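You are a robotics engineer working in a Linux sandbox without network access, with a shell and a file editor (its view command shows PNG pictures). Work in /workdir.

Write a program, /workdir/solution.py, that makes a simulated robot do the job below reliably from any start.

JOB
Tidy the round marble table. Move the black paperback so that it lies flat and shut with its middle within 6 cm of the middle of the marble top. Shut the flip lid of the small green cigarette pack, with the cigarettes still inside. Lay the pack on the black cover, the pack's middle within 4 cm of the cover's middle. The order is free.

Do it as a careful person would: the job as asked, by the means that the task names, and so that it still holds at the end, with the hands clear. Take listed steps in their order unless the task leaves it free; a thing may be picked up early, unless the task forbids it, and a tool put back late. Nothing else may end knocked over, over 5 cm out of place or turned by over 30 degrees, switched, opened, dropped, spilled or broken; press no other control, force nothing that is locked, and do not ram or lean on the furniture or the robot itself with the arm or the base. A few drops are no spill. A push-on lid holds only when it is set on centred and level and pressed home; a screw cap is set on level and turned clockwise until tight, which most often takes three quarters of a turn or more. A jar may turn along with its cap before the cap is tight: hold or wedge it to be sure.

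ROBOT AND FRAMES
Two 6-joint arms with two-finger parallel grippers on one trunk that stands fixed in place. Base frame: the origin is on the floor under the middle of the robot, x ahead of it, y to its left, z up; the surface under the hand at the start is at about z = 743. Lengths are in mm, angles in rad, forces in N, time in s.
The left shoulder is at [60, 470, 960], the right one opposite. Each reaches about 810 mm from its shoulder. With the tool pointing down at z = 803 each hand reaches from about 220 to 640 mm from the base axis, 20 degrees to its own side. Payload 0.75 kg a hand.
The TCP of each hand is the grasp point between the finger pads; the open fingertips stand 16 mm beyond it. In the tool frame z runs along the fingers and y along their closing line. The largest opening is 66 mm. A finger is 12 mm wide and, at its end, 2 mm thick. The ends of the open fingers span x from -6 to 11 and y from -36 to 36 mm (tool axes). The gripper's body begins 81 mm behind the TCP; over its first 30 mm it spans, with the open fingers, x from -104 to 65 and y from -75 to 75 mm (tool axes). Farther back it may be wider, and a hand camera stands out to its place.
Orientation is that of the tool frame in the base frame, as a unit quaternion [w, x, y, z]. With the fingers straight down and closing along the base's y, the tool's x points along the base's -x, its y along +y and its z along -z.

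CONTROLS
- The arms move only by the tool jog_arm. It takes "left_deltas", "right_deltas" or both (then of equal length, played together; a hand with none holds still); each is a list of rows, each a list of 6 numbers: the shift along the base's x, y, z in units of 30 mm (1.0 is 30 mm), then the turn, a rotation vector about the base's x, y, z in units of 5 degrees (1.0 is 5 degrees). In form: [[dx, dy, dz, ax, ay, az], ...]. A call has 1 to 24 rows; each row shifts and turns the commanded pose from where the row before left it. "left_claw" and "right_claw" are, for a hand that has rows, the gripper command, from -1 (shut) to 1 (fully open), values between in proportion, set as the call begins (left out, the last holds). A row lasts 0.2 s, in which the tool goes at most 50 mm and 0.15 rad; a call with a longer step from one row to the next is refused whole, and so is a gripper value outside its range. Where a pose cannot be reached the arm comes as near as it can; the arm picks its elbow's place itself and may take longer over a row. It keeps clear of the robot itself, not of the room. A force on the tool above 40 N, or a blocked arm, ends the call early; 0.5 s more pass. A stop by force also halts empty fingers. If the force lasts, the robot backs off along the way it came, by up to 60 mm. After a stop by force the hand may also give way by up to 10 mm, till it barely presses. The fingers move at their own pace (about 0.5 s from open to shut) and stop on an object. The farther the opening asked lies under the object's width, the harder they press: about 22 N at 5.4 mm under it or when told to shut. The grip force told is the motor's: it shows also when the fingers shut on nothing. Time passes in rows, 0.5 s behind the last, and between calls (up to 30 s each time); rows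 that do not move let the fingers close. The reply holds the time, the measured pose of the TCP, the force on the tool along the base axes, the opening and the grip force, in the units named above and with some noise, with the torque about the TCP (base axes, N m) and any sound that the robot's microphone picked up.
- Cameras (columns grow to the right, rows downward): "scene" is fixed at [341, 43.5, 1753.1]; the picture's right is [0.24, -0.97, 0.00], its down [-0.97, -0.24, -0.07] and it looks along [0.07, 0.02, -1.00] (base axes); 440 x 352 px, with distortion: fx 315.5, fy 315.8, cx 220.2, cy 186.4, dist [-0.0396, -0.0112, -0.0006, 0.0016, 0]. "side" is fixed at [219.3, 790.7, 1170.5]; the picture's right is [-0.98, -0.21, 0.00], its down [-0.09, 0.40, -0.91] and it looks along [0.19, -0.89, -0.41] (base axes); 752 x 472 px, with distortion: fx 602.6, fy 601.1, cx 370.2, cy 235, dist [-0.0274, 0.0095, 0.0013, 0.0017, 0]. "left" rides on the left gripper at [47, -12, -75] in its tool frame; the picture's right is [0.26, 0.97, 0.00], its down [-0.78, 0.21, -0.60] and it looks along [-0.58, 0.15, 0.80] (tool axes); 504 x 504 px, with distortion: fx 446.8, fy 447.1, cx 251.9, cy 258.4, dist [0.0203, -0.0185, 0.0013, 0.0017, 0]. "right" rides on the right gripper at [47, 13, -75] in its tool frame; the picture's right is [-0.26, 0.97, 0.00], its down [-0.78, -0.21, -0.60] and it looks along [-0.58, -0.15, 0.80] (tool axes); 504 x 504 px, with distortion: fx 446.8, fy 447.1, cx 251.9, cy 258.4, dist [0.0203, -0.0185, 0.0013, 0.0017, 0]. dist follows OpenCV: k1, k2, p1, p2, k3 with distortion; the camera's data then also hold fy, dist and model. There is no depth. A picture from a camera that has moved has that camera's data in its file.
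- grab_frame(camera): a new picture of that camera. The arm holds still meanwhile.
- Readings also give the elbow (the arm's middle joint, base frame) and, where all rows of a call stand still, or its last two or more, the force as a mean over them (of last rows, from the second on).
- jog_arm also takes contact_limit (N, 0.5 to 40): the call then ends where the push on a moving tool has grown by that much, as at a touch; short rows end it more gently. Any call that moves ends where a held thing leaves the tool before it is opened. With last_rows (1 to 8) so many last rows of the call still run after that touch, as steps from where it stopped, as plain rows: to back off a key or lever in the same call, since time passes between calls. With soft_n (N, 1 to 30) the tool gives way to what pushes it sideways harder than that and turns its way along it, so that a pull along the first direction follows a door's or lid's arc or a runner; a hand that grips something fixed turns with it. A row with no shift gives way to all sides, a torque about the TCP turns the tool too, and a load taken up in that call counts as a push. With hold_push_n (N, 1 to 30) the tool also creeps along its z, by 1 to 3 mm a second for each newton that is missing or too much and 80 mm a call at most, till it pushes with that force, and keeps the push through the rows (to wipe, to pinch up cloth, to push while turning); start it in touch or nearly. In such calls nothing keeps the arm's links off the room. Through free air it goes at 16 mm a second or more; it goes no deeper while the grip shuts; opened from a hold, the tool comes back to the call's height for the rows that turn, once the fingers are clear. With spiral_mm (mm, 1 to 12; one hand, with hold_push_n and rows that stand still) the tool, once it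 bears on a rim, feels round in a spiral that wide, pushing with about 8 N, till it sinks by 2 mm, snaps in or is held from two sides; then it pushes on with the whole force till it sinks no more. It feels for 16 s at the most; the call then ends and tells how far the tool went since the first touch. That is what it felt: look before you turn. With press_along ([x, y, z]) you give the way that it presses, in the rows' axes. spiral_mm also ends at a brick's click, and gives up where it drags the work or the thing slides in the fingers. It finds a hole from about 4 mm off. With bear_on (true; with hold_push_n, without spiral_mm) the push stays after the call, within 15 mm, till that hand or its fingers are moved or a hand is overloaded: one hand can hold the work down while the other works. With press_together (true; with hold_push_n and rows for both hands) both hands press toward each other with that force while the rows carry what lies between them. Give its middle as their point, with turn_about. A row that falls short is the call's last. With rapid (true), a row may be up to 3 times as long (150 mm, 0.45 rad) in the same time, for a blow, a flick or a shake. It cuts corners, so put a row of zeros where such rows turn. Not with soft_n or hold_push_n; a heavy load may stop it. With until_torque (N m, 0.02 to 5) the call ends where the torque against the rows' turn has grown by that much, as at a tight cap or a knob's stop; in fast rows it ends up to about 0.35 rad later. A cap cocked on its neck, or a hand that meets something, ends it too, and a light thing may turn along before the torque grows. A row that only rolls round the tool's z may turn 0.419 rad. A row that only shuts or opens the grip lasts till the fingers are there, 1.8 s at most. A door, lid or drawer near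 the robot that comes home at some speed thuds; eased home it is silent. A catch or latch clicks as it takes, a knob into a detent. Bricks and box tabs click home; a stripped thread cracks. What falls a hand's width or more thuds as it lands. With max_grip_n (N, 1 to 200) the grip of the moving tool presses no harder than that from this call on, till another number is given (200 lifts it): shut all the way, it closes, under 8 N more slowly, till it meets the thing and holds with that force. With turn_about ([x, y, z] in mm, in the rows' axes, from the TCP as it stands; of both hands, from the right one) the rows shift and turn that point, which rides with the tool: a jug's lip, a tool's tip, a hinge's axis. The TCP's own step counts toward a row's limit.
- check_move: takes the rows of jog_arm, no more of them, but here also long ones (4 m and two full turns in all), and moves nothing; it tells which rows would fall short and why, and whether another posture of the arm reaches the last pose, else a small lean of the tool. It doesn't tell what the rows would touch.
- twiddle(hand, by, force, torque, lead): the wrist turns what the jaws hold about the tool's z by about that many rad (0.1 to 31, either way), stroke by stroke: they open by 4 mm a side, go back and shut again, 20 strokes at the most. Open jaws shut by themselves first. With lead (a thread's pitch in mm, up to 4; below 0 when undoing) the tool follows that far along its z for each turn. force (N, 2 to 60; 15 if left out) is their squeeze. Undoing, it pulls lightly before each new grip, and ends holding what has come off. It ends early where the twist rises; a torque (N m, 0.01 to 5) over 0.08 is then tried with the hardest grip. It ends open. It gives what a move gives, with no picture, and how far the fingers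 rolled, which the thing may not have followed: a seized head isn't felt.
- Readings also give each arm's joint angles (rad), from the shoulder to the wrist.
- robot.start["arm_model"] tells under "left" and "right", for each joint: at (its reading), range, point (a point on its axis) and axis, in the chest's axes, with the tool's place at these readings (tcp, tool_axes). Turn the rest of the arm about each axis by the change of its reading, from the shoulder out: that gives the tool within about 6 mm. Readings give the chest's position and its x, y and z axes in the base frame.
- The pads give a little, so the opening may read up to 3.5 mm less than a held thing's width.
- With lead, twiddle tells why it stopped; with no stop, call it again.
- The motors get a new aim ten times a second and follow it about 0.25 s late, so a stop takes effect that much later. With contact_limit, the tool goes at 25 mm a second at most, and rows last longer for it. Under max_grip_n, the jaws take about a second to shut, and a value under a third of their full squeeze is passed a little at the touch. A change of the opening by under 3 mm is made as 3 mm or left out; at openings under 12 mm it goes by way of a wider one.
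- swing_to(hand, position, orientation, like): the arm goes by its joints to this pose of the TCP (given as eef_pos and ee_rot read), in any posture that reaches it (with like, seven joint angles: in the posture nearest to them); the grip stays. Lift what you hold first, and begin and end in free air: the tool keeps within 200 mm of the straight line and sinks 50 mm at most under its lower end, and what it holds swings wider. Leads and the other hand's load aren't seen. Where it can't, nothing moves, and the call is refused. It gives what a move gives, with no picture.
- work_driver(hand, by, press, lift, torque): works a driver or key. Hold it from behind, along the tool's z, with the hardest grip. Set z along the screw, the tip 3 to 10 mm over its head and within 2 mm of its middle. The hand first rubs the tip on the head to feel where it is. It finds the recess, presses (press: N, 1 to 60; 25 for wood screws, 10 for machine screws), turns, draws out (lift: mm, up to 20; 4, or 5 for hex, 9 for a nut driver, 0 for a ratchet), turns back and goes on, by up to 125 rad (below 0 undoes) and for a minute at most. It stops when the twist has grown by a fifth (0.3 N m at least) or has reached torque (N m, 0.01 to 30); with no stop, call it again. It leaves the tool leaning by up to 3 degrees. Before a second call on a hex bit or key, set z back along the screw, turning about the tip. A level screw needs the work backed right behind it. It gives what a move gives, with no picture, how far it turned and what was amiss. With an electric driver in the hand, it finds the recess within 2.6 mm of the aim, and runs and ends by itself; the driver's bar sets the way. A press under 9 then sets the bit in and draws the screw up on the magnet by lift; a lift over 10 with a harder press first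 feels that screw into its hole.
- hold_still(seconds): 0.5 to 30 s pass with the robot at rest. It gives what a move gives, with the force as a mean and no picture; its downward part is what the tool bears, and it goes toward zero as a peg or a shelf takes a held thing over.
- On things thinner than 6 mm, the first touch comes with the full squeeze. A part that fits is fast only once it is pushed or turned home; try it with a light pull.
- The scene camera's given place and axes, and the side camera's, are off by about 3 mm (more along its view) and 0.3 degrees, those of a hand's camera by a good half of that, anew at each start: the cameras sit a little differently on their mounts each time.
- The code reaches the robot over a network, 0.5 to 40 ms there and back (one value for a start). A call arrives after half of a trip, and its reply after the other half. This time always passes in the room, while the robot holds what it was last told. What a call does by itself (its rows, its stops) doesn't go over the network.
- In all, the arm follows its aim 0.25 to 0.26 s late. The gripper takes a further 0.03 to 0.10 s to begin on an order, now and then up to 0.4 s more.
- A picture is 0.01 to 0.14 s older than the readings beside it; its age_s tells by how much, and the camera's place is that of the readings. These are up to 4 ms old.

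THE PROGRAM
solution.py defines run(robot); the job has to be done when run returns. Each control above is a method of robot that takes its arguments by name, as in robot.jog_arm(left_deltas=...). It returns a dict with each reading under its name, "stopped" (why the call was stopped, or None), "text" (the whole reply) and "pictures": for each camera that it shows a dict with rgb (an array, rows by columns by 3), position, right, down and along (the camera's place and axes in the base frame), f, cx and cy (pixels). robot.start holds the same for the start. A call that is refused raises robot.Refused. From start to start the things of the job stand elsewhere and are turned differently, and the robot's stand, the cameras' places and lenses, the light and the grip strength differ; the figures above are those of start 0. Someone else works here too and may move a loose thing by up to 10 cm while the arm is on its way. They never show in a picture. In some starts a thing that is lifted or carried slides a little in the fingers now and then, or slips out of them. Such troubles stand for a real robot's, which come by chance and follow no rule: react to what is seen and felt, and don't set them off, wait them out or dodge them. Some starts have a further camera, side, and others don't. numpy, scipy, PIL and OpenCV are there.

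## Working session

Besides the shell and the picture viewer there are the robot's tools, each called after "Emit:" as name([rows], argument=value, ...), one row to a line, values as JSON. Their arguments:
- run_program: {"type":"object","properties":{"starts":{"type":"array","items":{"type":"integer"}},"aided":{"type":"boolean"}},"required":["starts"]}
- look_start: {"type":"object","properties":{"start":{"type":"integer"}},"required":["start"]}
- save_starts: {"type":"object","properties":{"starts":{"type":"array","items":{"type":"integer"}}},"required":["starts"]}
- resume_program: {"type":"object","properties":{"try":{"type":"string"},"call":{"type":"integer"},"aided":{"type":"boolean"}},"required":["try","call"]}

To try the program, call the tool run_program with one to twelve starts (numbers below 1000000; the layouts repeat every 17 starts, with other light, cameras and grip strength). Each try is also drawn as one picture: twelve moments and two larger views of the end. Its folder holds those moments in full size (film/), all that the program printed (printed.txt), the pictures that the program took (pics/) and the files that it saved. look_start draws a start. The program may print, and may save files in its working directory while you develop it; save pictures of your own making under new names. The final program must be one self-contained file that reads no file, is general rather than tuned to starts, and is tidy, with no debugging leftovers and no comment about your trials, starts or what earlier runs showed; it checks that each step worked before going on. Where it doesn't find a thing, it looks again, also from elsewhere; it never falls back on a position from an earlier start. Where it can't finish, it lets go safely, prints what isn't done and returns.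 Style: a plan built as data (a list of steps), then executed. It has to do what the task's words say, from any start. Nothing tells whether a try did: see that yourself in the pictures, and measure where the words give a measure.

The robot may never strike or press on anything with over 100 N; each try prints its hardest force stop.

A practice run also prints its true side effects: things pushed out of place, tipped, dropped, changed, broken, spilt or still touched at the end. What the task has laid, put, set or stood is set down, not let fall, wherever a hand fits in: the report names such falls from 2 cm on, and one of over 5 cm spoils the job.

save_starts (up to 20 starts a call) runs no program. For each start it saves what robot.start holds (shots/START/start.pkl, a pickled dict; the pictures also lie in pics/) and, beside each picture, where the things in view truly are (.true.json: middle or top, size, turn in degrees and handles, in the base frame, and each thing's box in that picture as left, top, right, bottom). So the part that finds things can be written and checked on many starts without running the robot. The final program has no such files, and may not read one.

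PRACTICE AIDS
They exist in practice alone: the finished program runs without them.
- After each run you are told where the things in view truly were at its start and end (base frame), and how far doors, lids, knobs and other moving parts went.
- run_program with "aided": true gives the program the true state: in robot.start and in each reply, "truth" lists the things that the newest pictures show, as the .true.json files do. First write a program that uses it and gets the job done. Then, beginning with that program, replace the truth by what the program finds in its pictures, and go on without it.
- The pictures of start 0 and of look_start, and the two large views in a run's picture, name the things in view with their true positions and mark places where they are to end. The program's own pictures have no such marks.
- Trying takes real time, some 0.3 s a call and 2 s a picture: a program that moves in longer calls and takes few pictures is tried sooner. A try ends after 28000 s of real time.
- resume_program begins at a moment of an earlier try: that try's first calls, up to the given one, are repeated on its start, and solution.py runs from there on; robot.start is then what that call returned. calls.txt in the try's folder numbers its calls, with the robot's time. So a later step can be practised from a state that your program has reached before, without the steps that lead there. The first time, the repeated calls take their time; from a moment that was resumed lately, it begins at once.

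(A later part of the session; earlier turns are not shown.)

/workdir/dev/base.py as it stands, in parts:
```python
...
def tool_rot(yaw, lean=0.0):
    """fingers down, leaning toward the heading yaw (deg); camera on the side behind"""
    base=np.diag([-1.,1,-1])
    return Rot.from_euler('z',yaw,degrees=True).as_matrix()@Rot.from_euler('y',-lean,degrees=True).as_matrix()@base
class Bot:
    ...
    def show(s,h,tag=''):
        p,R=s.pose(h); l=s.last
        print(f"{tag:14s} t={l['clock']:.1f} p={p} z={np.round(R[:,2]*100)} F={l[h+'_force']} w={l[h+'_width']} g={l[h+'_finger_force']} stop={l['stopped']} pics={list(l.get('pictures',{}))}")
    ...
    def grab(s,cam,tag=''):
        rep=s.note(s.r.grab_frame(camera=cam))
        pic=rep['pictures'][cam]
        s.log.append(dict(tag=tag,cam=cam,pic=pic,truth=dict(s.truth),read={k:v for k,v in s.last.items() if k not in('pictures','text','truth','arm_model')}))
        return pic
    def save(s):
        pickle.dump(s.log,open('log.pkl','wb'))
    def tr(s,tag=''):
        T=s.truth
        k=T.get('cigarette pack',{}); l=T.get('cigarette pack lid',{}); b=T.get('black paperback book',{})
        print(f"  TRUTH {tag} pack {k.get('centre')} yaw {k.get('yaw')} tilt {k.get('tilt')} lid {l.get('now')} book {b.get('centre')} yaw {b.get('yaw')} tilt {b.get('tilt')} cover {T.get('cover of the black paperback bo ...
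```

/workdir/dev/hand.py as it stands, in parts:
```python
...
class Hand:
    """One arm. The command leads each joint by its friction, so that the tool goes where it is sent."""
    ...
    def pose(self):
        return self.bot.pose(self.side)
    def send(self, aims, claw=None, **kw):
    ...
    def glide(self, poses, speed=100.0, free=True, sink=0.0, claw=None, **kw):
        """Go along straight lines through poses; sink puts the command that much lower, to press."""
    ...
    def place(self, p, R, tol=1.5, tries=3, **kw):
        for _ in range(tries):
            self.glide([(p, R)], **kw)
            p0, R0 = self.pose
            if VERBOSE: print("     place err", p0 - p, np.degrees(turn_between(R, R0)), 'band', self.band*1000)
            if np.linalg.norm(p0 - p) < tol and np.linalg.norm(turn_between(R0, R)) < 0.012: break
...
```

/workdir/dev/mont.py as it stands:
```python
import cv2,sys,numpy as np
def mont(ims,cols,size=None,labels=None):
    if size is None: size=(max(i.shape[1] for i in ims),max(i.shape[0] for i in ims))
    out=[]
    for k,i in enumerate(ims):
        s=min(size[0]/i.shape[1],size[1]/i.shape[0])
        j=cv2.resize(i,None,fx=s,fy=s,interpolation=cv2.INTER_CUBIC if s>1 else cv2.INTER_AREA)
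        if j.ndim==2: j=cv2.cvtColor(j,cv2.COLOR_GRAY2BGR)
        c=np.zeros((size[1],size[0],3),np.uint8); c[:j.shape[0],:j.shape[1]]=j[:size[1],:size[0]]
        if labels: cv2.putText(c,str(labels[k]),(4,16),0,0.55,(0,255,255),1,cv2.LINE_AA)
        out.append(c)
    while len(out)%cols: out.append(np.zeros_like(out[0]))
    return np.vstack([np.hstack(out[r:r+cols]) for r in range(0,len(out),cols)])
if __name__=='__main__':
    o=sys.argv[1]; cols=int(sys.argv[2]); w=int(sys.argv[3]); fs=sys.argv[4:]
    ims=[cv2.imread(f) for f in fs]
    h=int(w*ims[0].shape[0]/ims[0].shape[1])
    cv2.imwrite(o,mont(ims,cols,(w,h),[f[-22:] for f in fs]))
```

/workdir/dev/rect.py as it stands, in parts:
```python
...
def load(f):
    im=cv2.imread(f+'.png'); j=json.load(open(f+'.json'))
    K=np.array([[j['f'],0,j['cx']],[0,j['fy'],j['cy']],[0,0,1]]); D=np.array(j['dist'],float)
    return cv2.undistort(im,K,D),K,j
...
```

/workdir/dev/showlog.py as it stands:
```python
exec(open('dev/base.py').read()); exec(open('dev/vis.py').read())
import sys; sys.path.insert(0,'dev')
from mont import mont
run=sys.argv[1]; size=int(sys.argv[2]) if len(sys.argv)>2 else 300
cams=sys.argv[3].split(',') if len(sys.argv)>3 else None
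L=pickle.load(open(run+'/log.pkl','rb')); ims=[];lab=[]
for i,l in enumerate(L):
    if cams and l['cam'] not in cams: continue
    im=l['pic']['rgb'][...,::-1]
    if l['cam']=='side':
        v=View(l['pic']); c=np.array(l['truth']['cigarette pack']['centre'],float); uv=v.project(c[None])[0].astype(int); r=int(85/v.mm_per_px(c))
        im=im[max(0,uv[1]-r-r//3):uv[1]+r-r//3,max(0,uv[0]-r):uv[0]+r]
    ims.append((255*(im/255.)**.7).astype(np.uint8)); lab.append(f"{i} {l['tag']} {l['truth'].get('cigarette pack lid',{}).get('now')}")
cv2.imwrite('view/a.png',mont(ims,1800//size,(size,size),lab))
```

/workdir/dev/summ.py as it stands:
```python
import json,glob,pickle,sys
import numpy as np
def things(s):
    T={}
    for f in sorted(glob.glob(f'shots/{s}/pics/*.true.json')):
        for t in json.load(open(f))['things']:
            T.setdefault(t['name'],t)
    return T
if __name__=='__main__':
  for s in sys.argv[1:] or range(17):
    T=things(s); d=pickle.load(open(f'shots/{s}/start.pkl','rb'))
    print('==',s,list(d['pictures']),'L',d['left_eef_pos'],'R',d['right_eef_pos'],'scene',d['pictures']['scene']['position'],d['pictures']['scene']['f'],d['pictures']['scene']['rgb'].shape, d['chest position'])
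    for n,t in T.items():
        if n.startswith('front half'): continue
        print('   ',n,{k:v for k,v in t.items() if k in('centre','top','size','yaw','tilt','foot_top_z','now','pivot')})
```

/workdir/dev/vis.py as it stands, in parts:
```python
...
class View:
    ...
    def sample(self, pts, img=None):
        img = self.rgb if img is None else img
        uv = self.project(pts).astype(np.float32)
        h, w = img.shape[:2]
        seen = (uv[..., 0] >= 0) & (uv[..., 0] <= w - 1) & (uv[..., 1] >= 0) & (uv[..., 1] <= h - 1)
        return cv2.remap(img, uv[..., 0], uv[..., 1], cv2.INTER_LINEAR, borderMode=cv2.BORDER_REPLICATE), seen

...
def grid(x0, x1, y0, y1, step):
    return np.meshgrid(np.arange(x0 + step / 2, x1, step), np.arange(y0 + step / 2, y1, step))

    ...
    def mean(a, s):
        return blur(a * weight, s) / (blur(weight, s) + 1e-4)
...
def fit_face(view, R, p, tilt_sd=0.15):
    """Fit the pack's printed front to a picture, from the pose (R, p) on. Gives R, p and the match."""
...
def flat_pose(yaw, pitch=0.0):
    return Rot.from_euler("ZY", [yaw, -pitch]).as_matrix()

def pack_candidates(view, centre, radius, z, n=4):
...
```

```bash
cd /workdir; r=runs/005_start3; head -22 $r/printed.txt | cut -c1-200; ls $r/pics/*.png | tr '\n' ' ' | sed "s#$r/pics/##g"; python3 dev/mont.py view/a.png 3 600 $(ls $r/pics/*side.png | sed -n '2,4p;6p') $(ls $r/pics/*left.png | tail -2)
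```

```text
above          t=10.1 p=[450.1 222.9 802.9] z=[ 35. -36. -87.] F=[0.6, -1.2, -8.1] w=7.3 g=0.1 stop=None pics=[]
down           t=11.6 p=[452.2 221.5 783.9] z=[ 36. -36. -86.] F=[-4.0, 2.3, 6.2] w=7.3 g=0.1 stop=None pics=[]
press          t=12.6 p=[453.3 220.9 782. ] z=[ 36. -36. -86.] F=[-6.6, 3.3, 10.5] w=7.3 g=0.5 stop=None pics=[]
press          t=13.4 p=[455.  219.8 782. ] z=[ 37. -37. -85.] F=[-10.8, 6.4, 15.2] w=7.3 g=0.6 stop=None pics=[]
press          t=14.1 p=[457.2 218.6 781.9] z=[ 38. -37. -85.] F=[-13.6, 8.6, 22.2] w=7.3 g=0.3 stop=None pics=[]
  TRUTH  pack [359.0, -48.0, 759.0] yaw 45.0 tilt 9 lid 98.9 book [451.0, 223.0, 748.0] yaw -46.0 tilt 0 cover -0.0
drag1          t=15.9 p=[488.8 175.2 780.8] z=[ 40. -36. -84.] F=[-11.7, 11.6, 17.1] w=6.9 g=0.1 stop=None pics=[]
  TRUTH  pack [359.0, -48.0, 759.0] yaw 45.0 tilt 9 lid 98.9 book [456.0, 214.0, 748.0] yaw -46.0 tilt 0 cover -0.0
drag2          t=17.8 p=[505.1 125.9 763.7] z=[ 37. -34. -86.] F=[-12.9, 10.5, 4.1] w=7.3 g=0.1 stop=None pics=[]
  TRUTH  pack [359.0, -48.0, 759.0] yaw 45.0 tilt 9 lid 98.9 book [455.0, 214.0, 748.0] yaw -46.0 tilt 0 cover -0.0
STOPPED stopped in row 3 (left hand): the force on the tool passed its limit at 40 N (the readings are from after the stop); the commanded pose is now the measured one
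drag3          t=18.9 p=[510.6 121.  759.7] z=[ 39. -35. -85.] F=[5.3, -3.3, 2.7] w=7.3 g=0.1 stop=stopped in row 3 (left hand): the force on the tool passed its limit at 40 N (the readings are from a
  TRUTH  pack [359.0, -48.0, 759.0] yaw 45.0 tilt 9 lid 98.9 book [455.0, 214.0, 748.0] yaw -46.0 tilt 0 cover -0.0
STOPPED stopped in row 3 (left hand): the force on the tool passed its limit at 40 N (the readings are from after the stop); the commanded pose is now the measured one
drag4          t=19.9 p=[512.9 118.8 759.4] z=[ 40. -35. -85.] F=[-2.7, 1.3, 0.3] w=7.6 g=1.1 stop=stopped in row 3 (left hand): the force on the tool passed its limit at 40 N (the readings are from a
  TRUTH  pack [359.0, -48.0, 759.0] yaw 45.0 tilt 9 lid 98.9 book [455.0, 214.0, 748.0] yaw -46.0 tilt 0 cover -0.0
up             t=22.1 p=[511.9 119.9 832.3] z=[ 35. -35. -87.] F=[-1.9, -0.1, -9.1] w=7.3 g=0.1 stop=None pics=[]
  TRUTH  pack [359.0, -48.0, 759.0] yaw 45.0 tilt 9 lid 98.9 book [455.0, 214.0, 748.0] yaw -46.0 tilt 0 cover -0.0
 pack seen  [362.2 -38.6 758.6] [134.8 -10.3  -0.2] 0.93
  TRUTH  pack [359.0, -48.0, 759.0] yaw 45.0 tilt 9 lid 98.9 book [455.0, 214.0, 748.0] yaw -46.0 tilt 0 cover -0.0
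 pack seen  [362.2 -39.6 759.4] [135.  -10.6  -0.3] 0.94
  TRUTH  pack [359.0, -48.0, 759.0] yaw 45.0 tilt 9 lid 98.9 book [455.0, 214.0, 748.0] yaw -46.0 tilt 0 cover -0.0
000_left.png 000_right.png 000_scene.png 000_side.png 002_scene.png 015_side.png 021_side.png 027_left.png 030_left.png 033_side.png 036_side.png 039_side.png 041_side.png 043_side.png 045_side.png 049_side.png 050_left.png 053_left.png 
```

View /workdir/view/a.png

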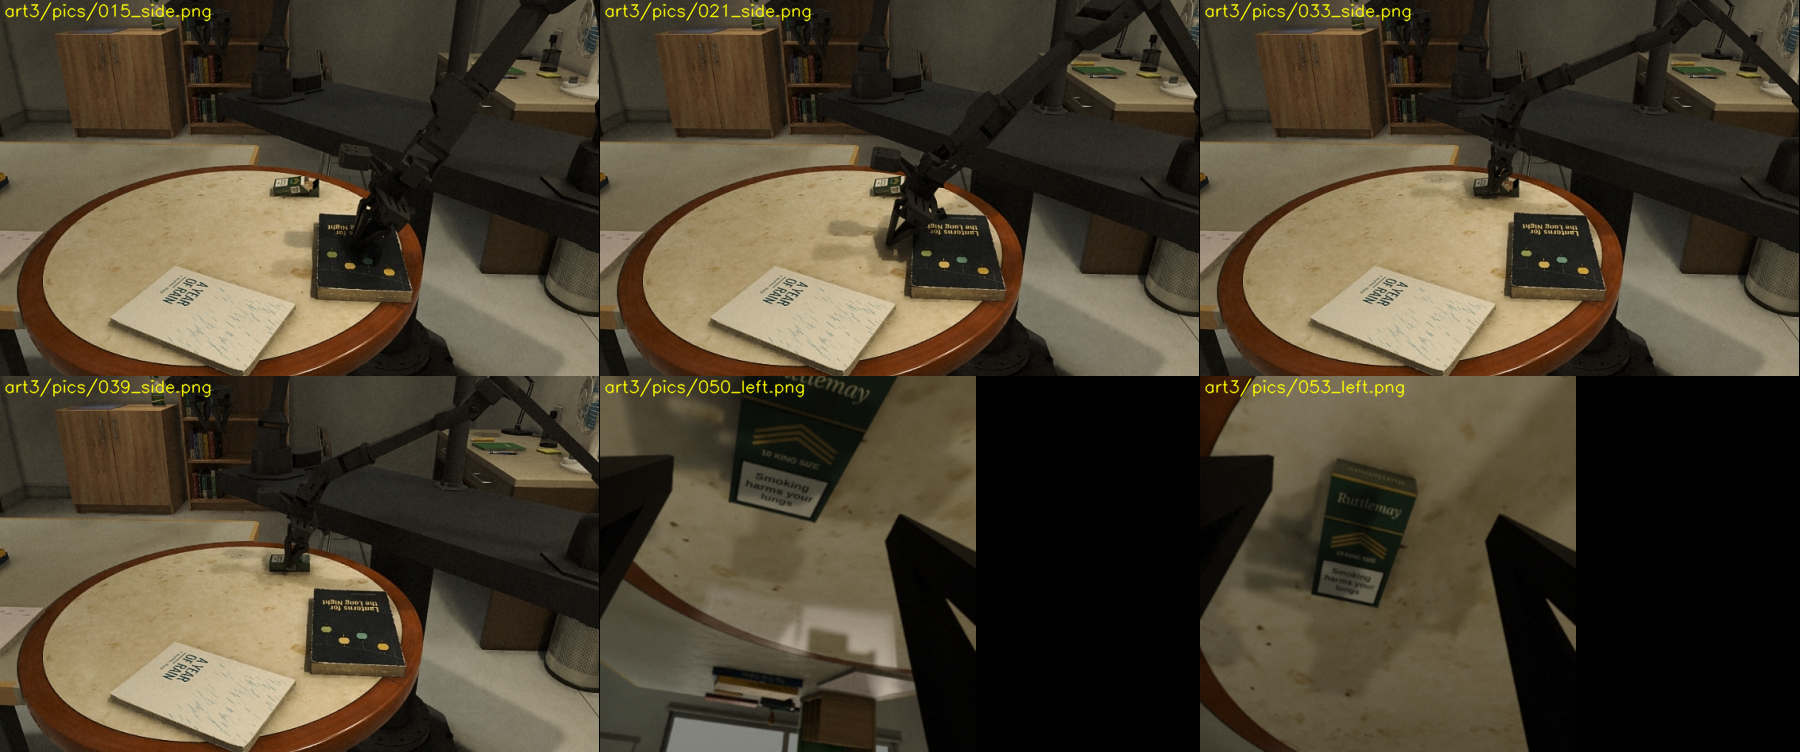

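```bash
cd /workdir; cat > dev/t_top.py <<'E'
exec(open('dev/base.py').read()); exec(open('dev/vis.py').read())
import sys; sys.path.insert(0,'dev')
from summ import things
from mont import mont
ims=[]
for s in (1,7):
    d=pickle.load(open(f'shots/{s}/start.pkl','rb')); v=View(d['pictures']['scene']); c=things(s)['round marble top']['top']
    r,a=np.meshgrid(np.arange(280,380,.5),np.linspace(0,2*np.pi,360))
    im,seen=v.sample(np.stack([c[0]+r*np.cos(a),c[1]+r*np.sin(a),0*r+743],-1))
    red=(im[...,0]-im[...,1])/(im.sum(-1)+10); m=np.median(red,0); on=r[0][m>(m.max()+m[:30].mean())/2]; print(s,on.min(),on.max())
for s,cam in ((7,'scene'),(14,'scene'),(13,'scene'),(7,'left'),(13,'left'),(1,'left')):
    d=pickle.load(open(f'shots/{s}/start.pkl','rb')); v=View(d['pictures'][cam]); t=things(s)['black paperback book']
    R=flat_pose(np.radians(t['yaw'])); x,y=grid(-100,100,-140,140,2/3); y=-y
    im,seen=v.sample(np.r_[t['centre'][:2],764]+np.stack([x,y,0*x],-1)@R.T)
    im=(255*(im/255)**.7).astype(np.uint8)[...,::-1].copy()
    for k in range(-140,141,20):
        cv2.line(im,(0,int(210-k*1.5)),(6 if k else 14,int(210-k*1.5)),(0,255,255)); cv2.line(im,(int(150+k*1.5),0),(int(150+k*1.5),6 if k else 14),(0,255,255))
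    ims.append(im)
cv2.imwrite('view/a.png',mont(ims,6))
E
python3 dev/t_top.py
cat > dev/e5.py <<'E'
VERBOSE=False
def run(robot):
    b=Bot(robot); L=Hand(b,'left'); Rr=Hand(b,'right'); h='left'
    Rr.place(np.array([300,-420,1000.]),tool_rot(0),tries=1,speed=200)
    b.grab('scene')
    c=np.array(b.truth['black paperback book']['centre'],float)
    a=flat_pose(np.radians(-46))
    d=a@[212,-66,0]; R=tool_rot(-46,25)
    tip=np.array([2.5,0,16])
    s=c+a@[-70-25,20,0]; s[2]=743+10
    s=s-R@tip
    L.place(s+[0,0,60],R,speed=150,claw=1); b.grab('scene'); b.grab('left')
    L.place(s,R,speed=40); b.show(h,'down'); b.grab('side'); b.grab('left')
    s=s+a@[20,0,0]
    for k in range(0,5):
        p=s+d*k/4
        L.glide([(p,R)],speed=40); b.show(h,f'push{k}'); print(L.pose[0]-p); b.tr()
        b.grab('scene'); b.grab('left')
    b.grab('side')
    L.glide([(L.pose[0]-50*R[:,2],R)],speed=60); b.show(h,'up'); b.tr()
    p=np.array([480,20,743+10.])+(c-[451,223,748])*[1,1,0]-R@tip-a@[30,0,0]
    L.place(p+[0,0,60],R,speed=100); L.place(p+[0,0,15],R,speed=40)
    L.glide([(p-[0,0,14],R)],speed=20,free=False); print('touch',(L.pose[0]+L.pose[1]@tip)[2]-743); 
    L.send([(L.aim[0]-[0,0,4],L.aim[1])]); print('touch',(L.pose[0]+L.pose[1]@tip)[2]-743); b.show(h,'touch')
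    L.glide([(p+[0,0,80],R)],speed=60)
    L.place(np.array([300,420,1000.]),tool_rot(0),tries=1,speed=200); b.grab('scene')
    b.save()
E
cat dev/base.py dev/kin.py dev/vis.py dev/hand.py dev/e5.py > solution.py
```

```text
1 324.5 337.0
7 317.0 341.5
```

View /workdir/view/a.png

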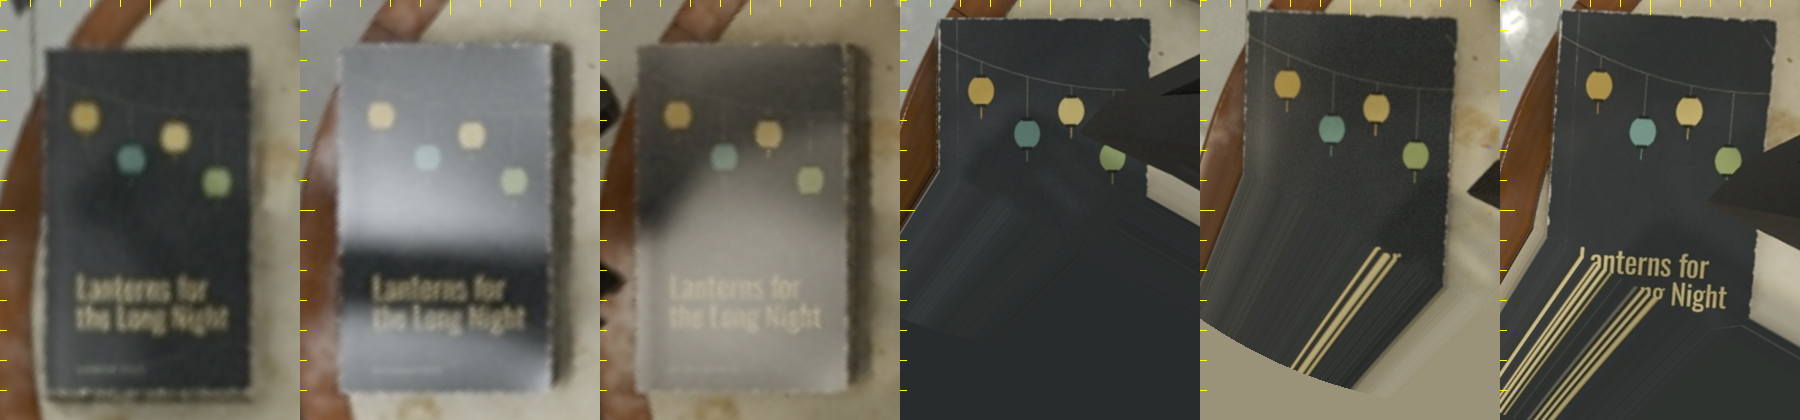

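Emit:
run_program(starts=[13], aided=true)

```text
start 13: the program ran to its end; ended at 38 s after 40 calls; force stops 0; side effects: none; picture: runs/006_start13/film.png
truly, at the start (base frame, mm): black paperback book middle [451.0, 223.0, 748.0], turned -46.0 degrees; round marble top top [572.0, 13.0, 743.0], turned 45.0 degrees; cigarette pack lid middle [322.0, -11.0, 752.0], turned to 98.9 degrees (shut 0.0, open 150.0); cigarette pack middle [359.0, -48.0, 759.0], turned 45.0 degrees; cover of the black paperback book middle [451.0, 223.0, 763.0], turned to -0.0 degrees (shut 0.0, open 180.0); front half of the black paperback book middle [451.0, 223.0, 758.0], turned to -0.0 degrees (shut 0.0, open 180.0); cigarette middle [344.0, -57.0, 755.0], turned 45.0 degrees; cigarette middle [350.0, -51.0, 755.0], turned 45.0 degrees; cigarette middle [356.0, -45.0, 755.0], turned 45.0 degrees; cigarette middle [362.0, -39.0, 755.0], turned 45.0 degrees; cigarette middle [368.0, -33.0, 755.0], turned 45.0 degrees; cover of the white paperback book middle [729.0, 175.0, 754.0], turned to -0.0 degrees (shut 0.0, open 180.0); front half of the white paperback book middle [729.0, 175.0, 751.0], turned to -0.0 degrees (shut 0.0, open 180.0); white paperback book middle [729.0, 175.0, 746.0], turned 22.0 degrees
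truly, at the end (base frame, mm): black paperback book middle [565.0, 40.0, 748.0], turned -42.0 degrees; round marble top top [572.0, 13.0, 743.0], turned 45.0 degrees; cigarette pack lid middle [322.0, -11.0, 752.0], turned to 98.9 degrees (shut 0.0, open 150.0); cigarette pack middle [359.0, -48.0, 759.0], turned 45.0 degrees; cigarette middle [344.0, -57.0, 755.0], turned 45.0 degrees
truly, parts that move: cigarette pack lid turns from 0 (shut) to 150 (open) degrees: 98.9 at the start, 98.9 to 98.9 on the way, 98.9 at the end; cover of the black paperback book turns from 0 (shut) to 180 (open) degrees: -0 at the start, -0 to -0 on the way, -0 at the end; front half of the black paperback book turns from 0 (shut) to 180 (open) degrees: -0 at the start, -0 to -0 on the way, -0 at the end; cover of the white paperback book turns from 0 (shut) to 180 (open) degrees: -0 at the start, -0 to -0 on the way, -0 at the end; front half of the white paperback book turns from 0 (shut) to 180 (open) degrees: -0 at the start, -0 to -0 on the way, -0 at the end
down           t=11.1 p=[397.8 308.4 769.6] z=[ 30. -30. -91.] F=[9.9, -3.0, -8.7] w=66.0 g=0.1 stop=None pics=[]
push0          t=12.5 p=[409.4 292.  768.8] z=[ 29. -31. -90.] F=[-9.6, 4.7, 5.3] w=66.0 g=0.0 stop=None pics=[]
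[-0.8 -2.1  0.2]
  TRUTH  pack [359.0, -48.0, 759.0] yaw 45.0 tilt 9 lid 98.9 book [451.0, 223.0, 748.0] yaw -46.0 tilt 0 cover -0.0
push1          t=14.7 p=[433.6 244.2 766.8] z=[ 29. -31. -91.] F=[-11.1, 6.6, 5.8] w=66.0 g=0.0 stop=None pics=[]
[-1.5 -0.3 -1.8]
  TRUTH  pack [359.0, -48.0, 759.0] yaw 45.0 tilt 9 lid 98.9 book [486.0, 187.0, 748.0] yaw -43.0 tilt 0 cover -0.0
push2          t=16.8 p=[461.1 195.  768.2] z=[ 30. -31. -90.] F=[-12.7, 8.7, 4.9] w=66.0 g=0.1 stop=None pics=[]
[ 1.   0.1 -0.4]
  TRUTH  pack [359.0, -48.0, 759.0] yaw 45.0 tilt 9 lid 98.9 book [520.0, 145.0, 748.0] yaw -41.0 tilt 0 cover -0.0
push3          t=19.0 p=[484.5 146.4 766.7] z=[ 30. -30. -91.] F=[-13.2, 10.3, 4.0] w=66.0 g=0.1 stop=None pics=[]
[-0.5  1.1 -1.9]
  TRUTH  pack [359.0, -48.0, 759.0] yaw 45.0 tilt 9 lid 98.9 book [541.0, 94.0, 748.0] yaw -42.0 tilt 0 cover -0.0
push4          t=21.3 p=[510.5  95.3 766.8] z=[ 30. -30. -91.] F=[-15.7, 14.0, 5.4] w=66.0 g=0.1 stop=None pics=[]
[ 0.5 -0.4 -1.8]
  TRUTH  pack [359.0, -48.0, 759.0] yaw 45.0 tilt 9 lid 98.9 book [565.0, 40.0, 748.0] yaw -42.0 tilt 0 cover -0.0
up             t=23.1 p=[496.4 109.9 807.2] z=[ 29. -30. -91.] F=[13.6, -10.9, -8.5] w=66.0 g=0.0 stop=None pics=[]
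  TRUTH  pack [359.0, -48.0, 759.0] yaw 45.0 tilt 9 lid 98.9 book [565.0, 40.0, 748.0] yaw -42.0 tilt 0 cover -0.0
touch 3.8918807638174258
touch 3.7047814576692417
touch          t=33.2 p=[455.9  43.1 762.2] z=[ 30. -32. -90.] F=[-16.9, 18.7, 19.1] w=66.0 g=0.1 stop=None pics=[]
```

```bash
cd /workdir; python3 dev/showlog.py runs/006_start13 360 scene,left
```

```text
(no output)
```

View /workdir/view/a.png

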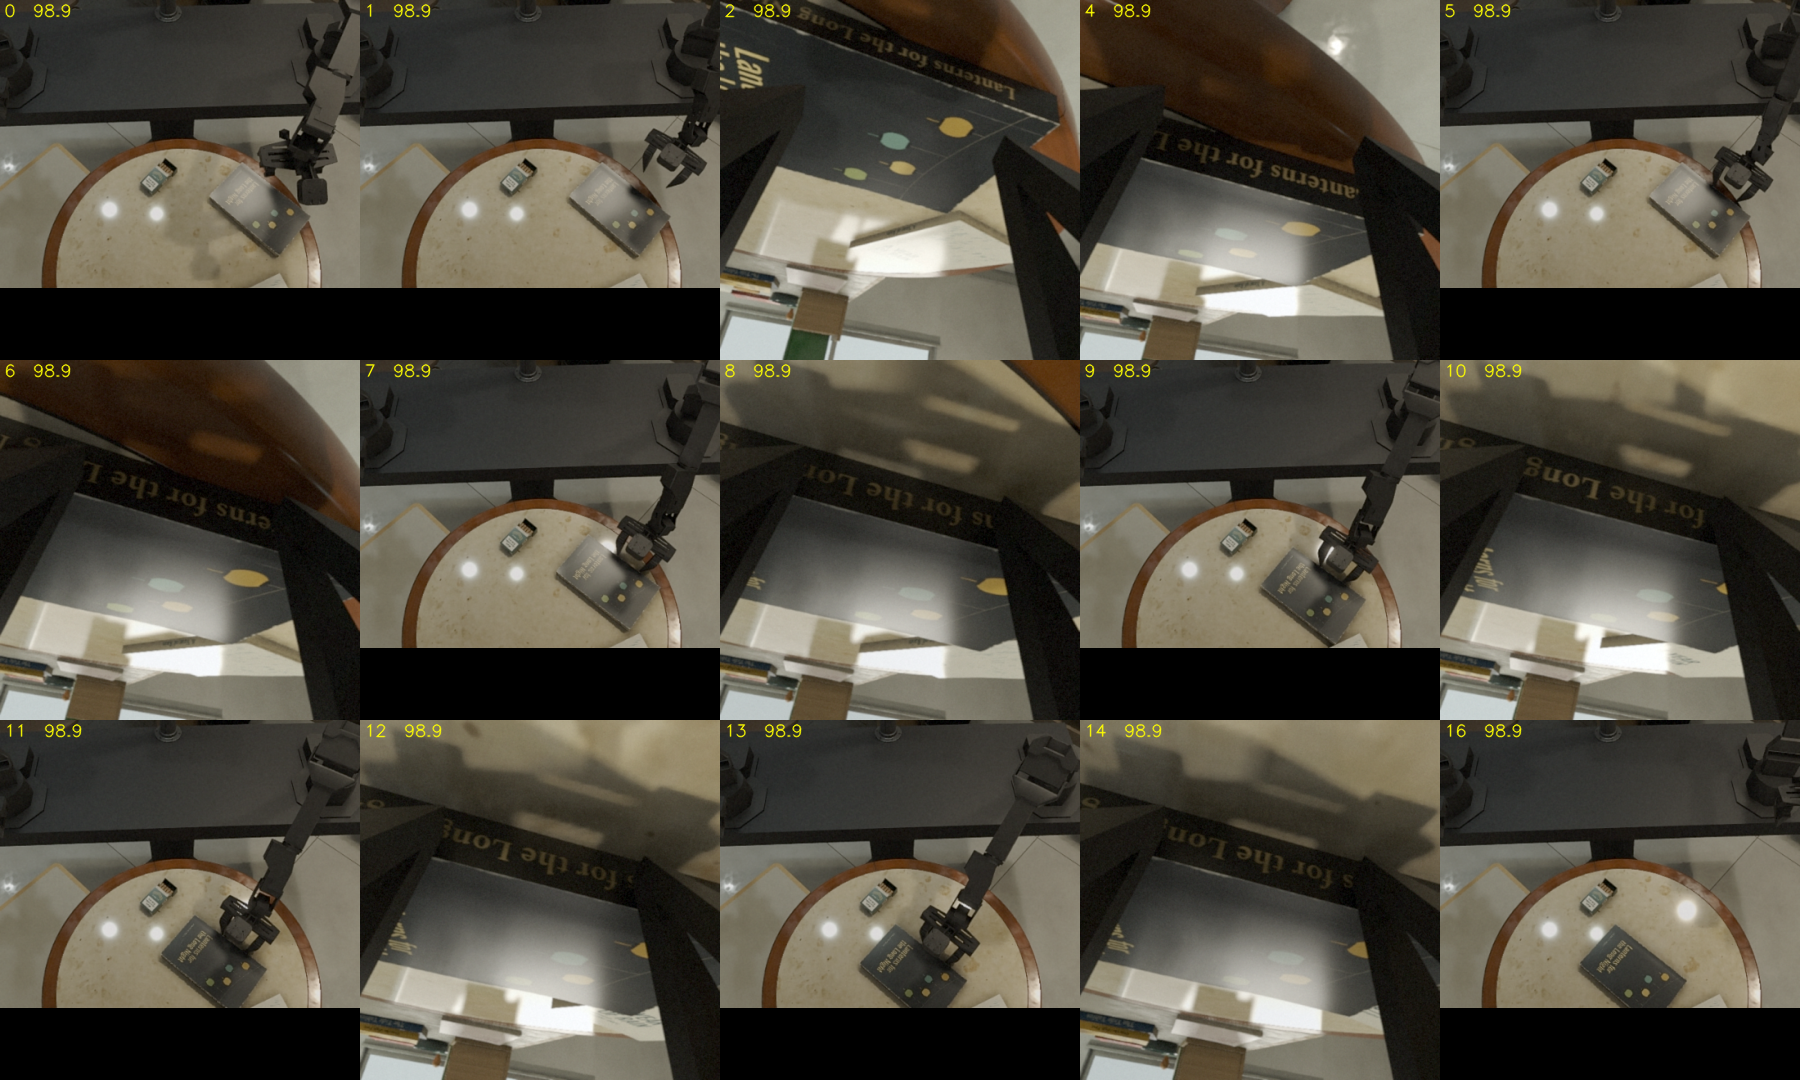

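```bash
cd /workdir; cat > dev/t_lid.py <<'E'
exec(open('dev/base.py').read()); exec(open('dev/vis.py').read())
import sys; sys.path.insert(0,'dev')
from mont import mont
def load(f):
    j=json.load(open(f+'.json')); j['rgb']=cv2.imread(f+'.png')[...,::-1]; return j
ims=[]
for f,c in (('runs/005_start3/pics/053_left',[370,-63]),('runs/005_start3/pics/050_left',[370,-63]),('runs/004_start4/pics/048_left',[357,20])):
    v=View(load(f)); R,p,m=max([fit_face(v,R,p) for R,p,s in pack_candidates(v,c,60,764)],key=lambda r:r[2]); print(m)
    y,x=grid(-30,30,-5,95,1/7); x=90-x; y=-y
    im,_=v.sample(p+np.stack([x,y,0*x],-1)@R.T)
    if not ims:
        for nm,mk in dict(green=(x>42)&(x<46)&(abs(y)<4),label=(x>4.5)&(x<7)&(abs(y)<15),gold=(abs(x-53.1+.482*abs(y))<.4)&(abs(y)<15),marble=(x<-3)).items(): print(nm,im[mk].mean(0))
    im=(255*(im/255)**.6).astype(np.uint8)[...,::-1].copy()
    for k in range(0,95,5):
        cv2.line(im,(0,int((95-k)*7)),(10,int((95-k)*7)),(0,255,255)); cv2.putText(im,str(k),(12,int((95-k)*7)+4),0,.4,(0,255,255))
    ims.append(im)
cv2.imwrite('view/a.png',mont(ims,3))
E
python3 dev/t_lid.py
```

```text
0.9586951857787287
green [10.7 15.   9.4]
label [84.3 80.2 65.7]
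gold [52.4 42.7 18.9]
marble [89.  78.6 55. ]
0.9517381194847382
0.9548844109831855
```

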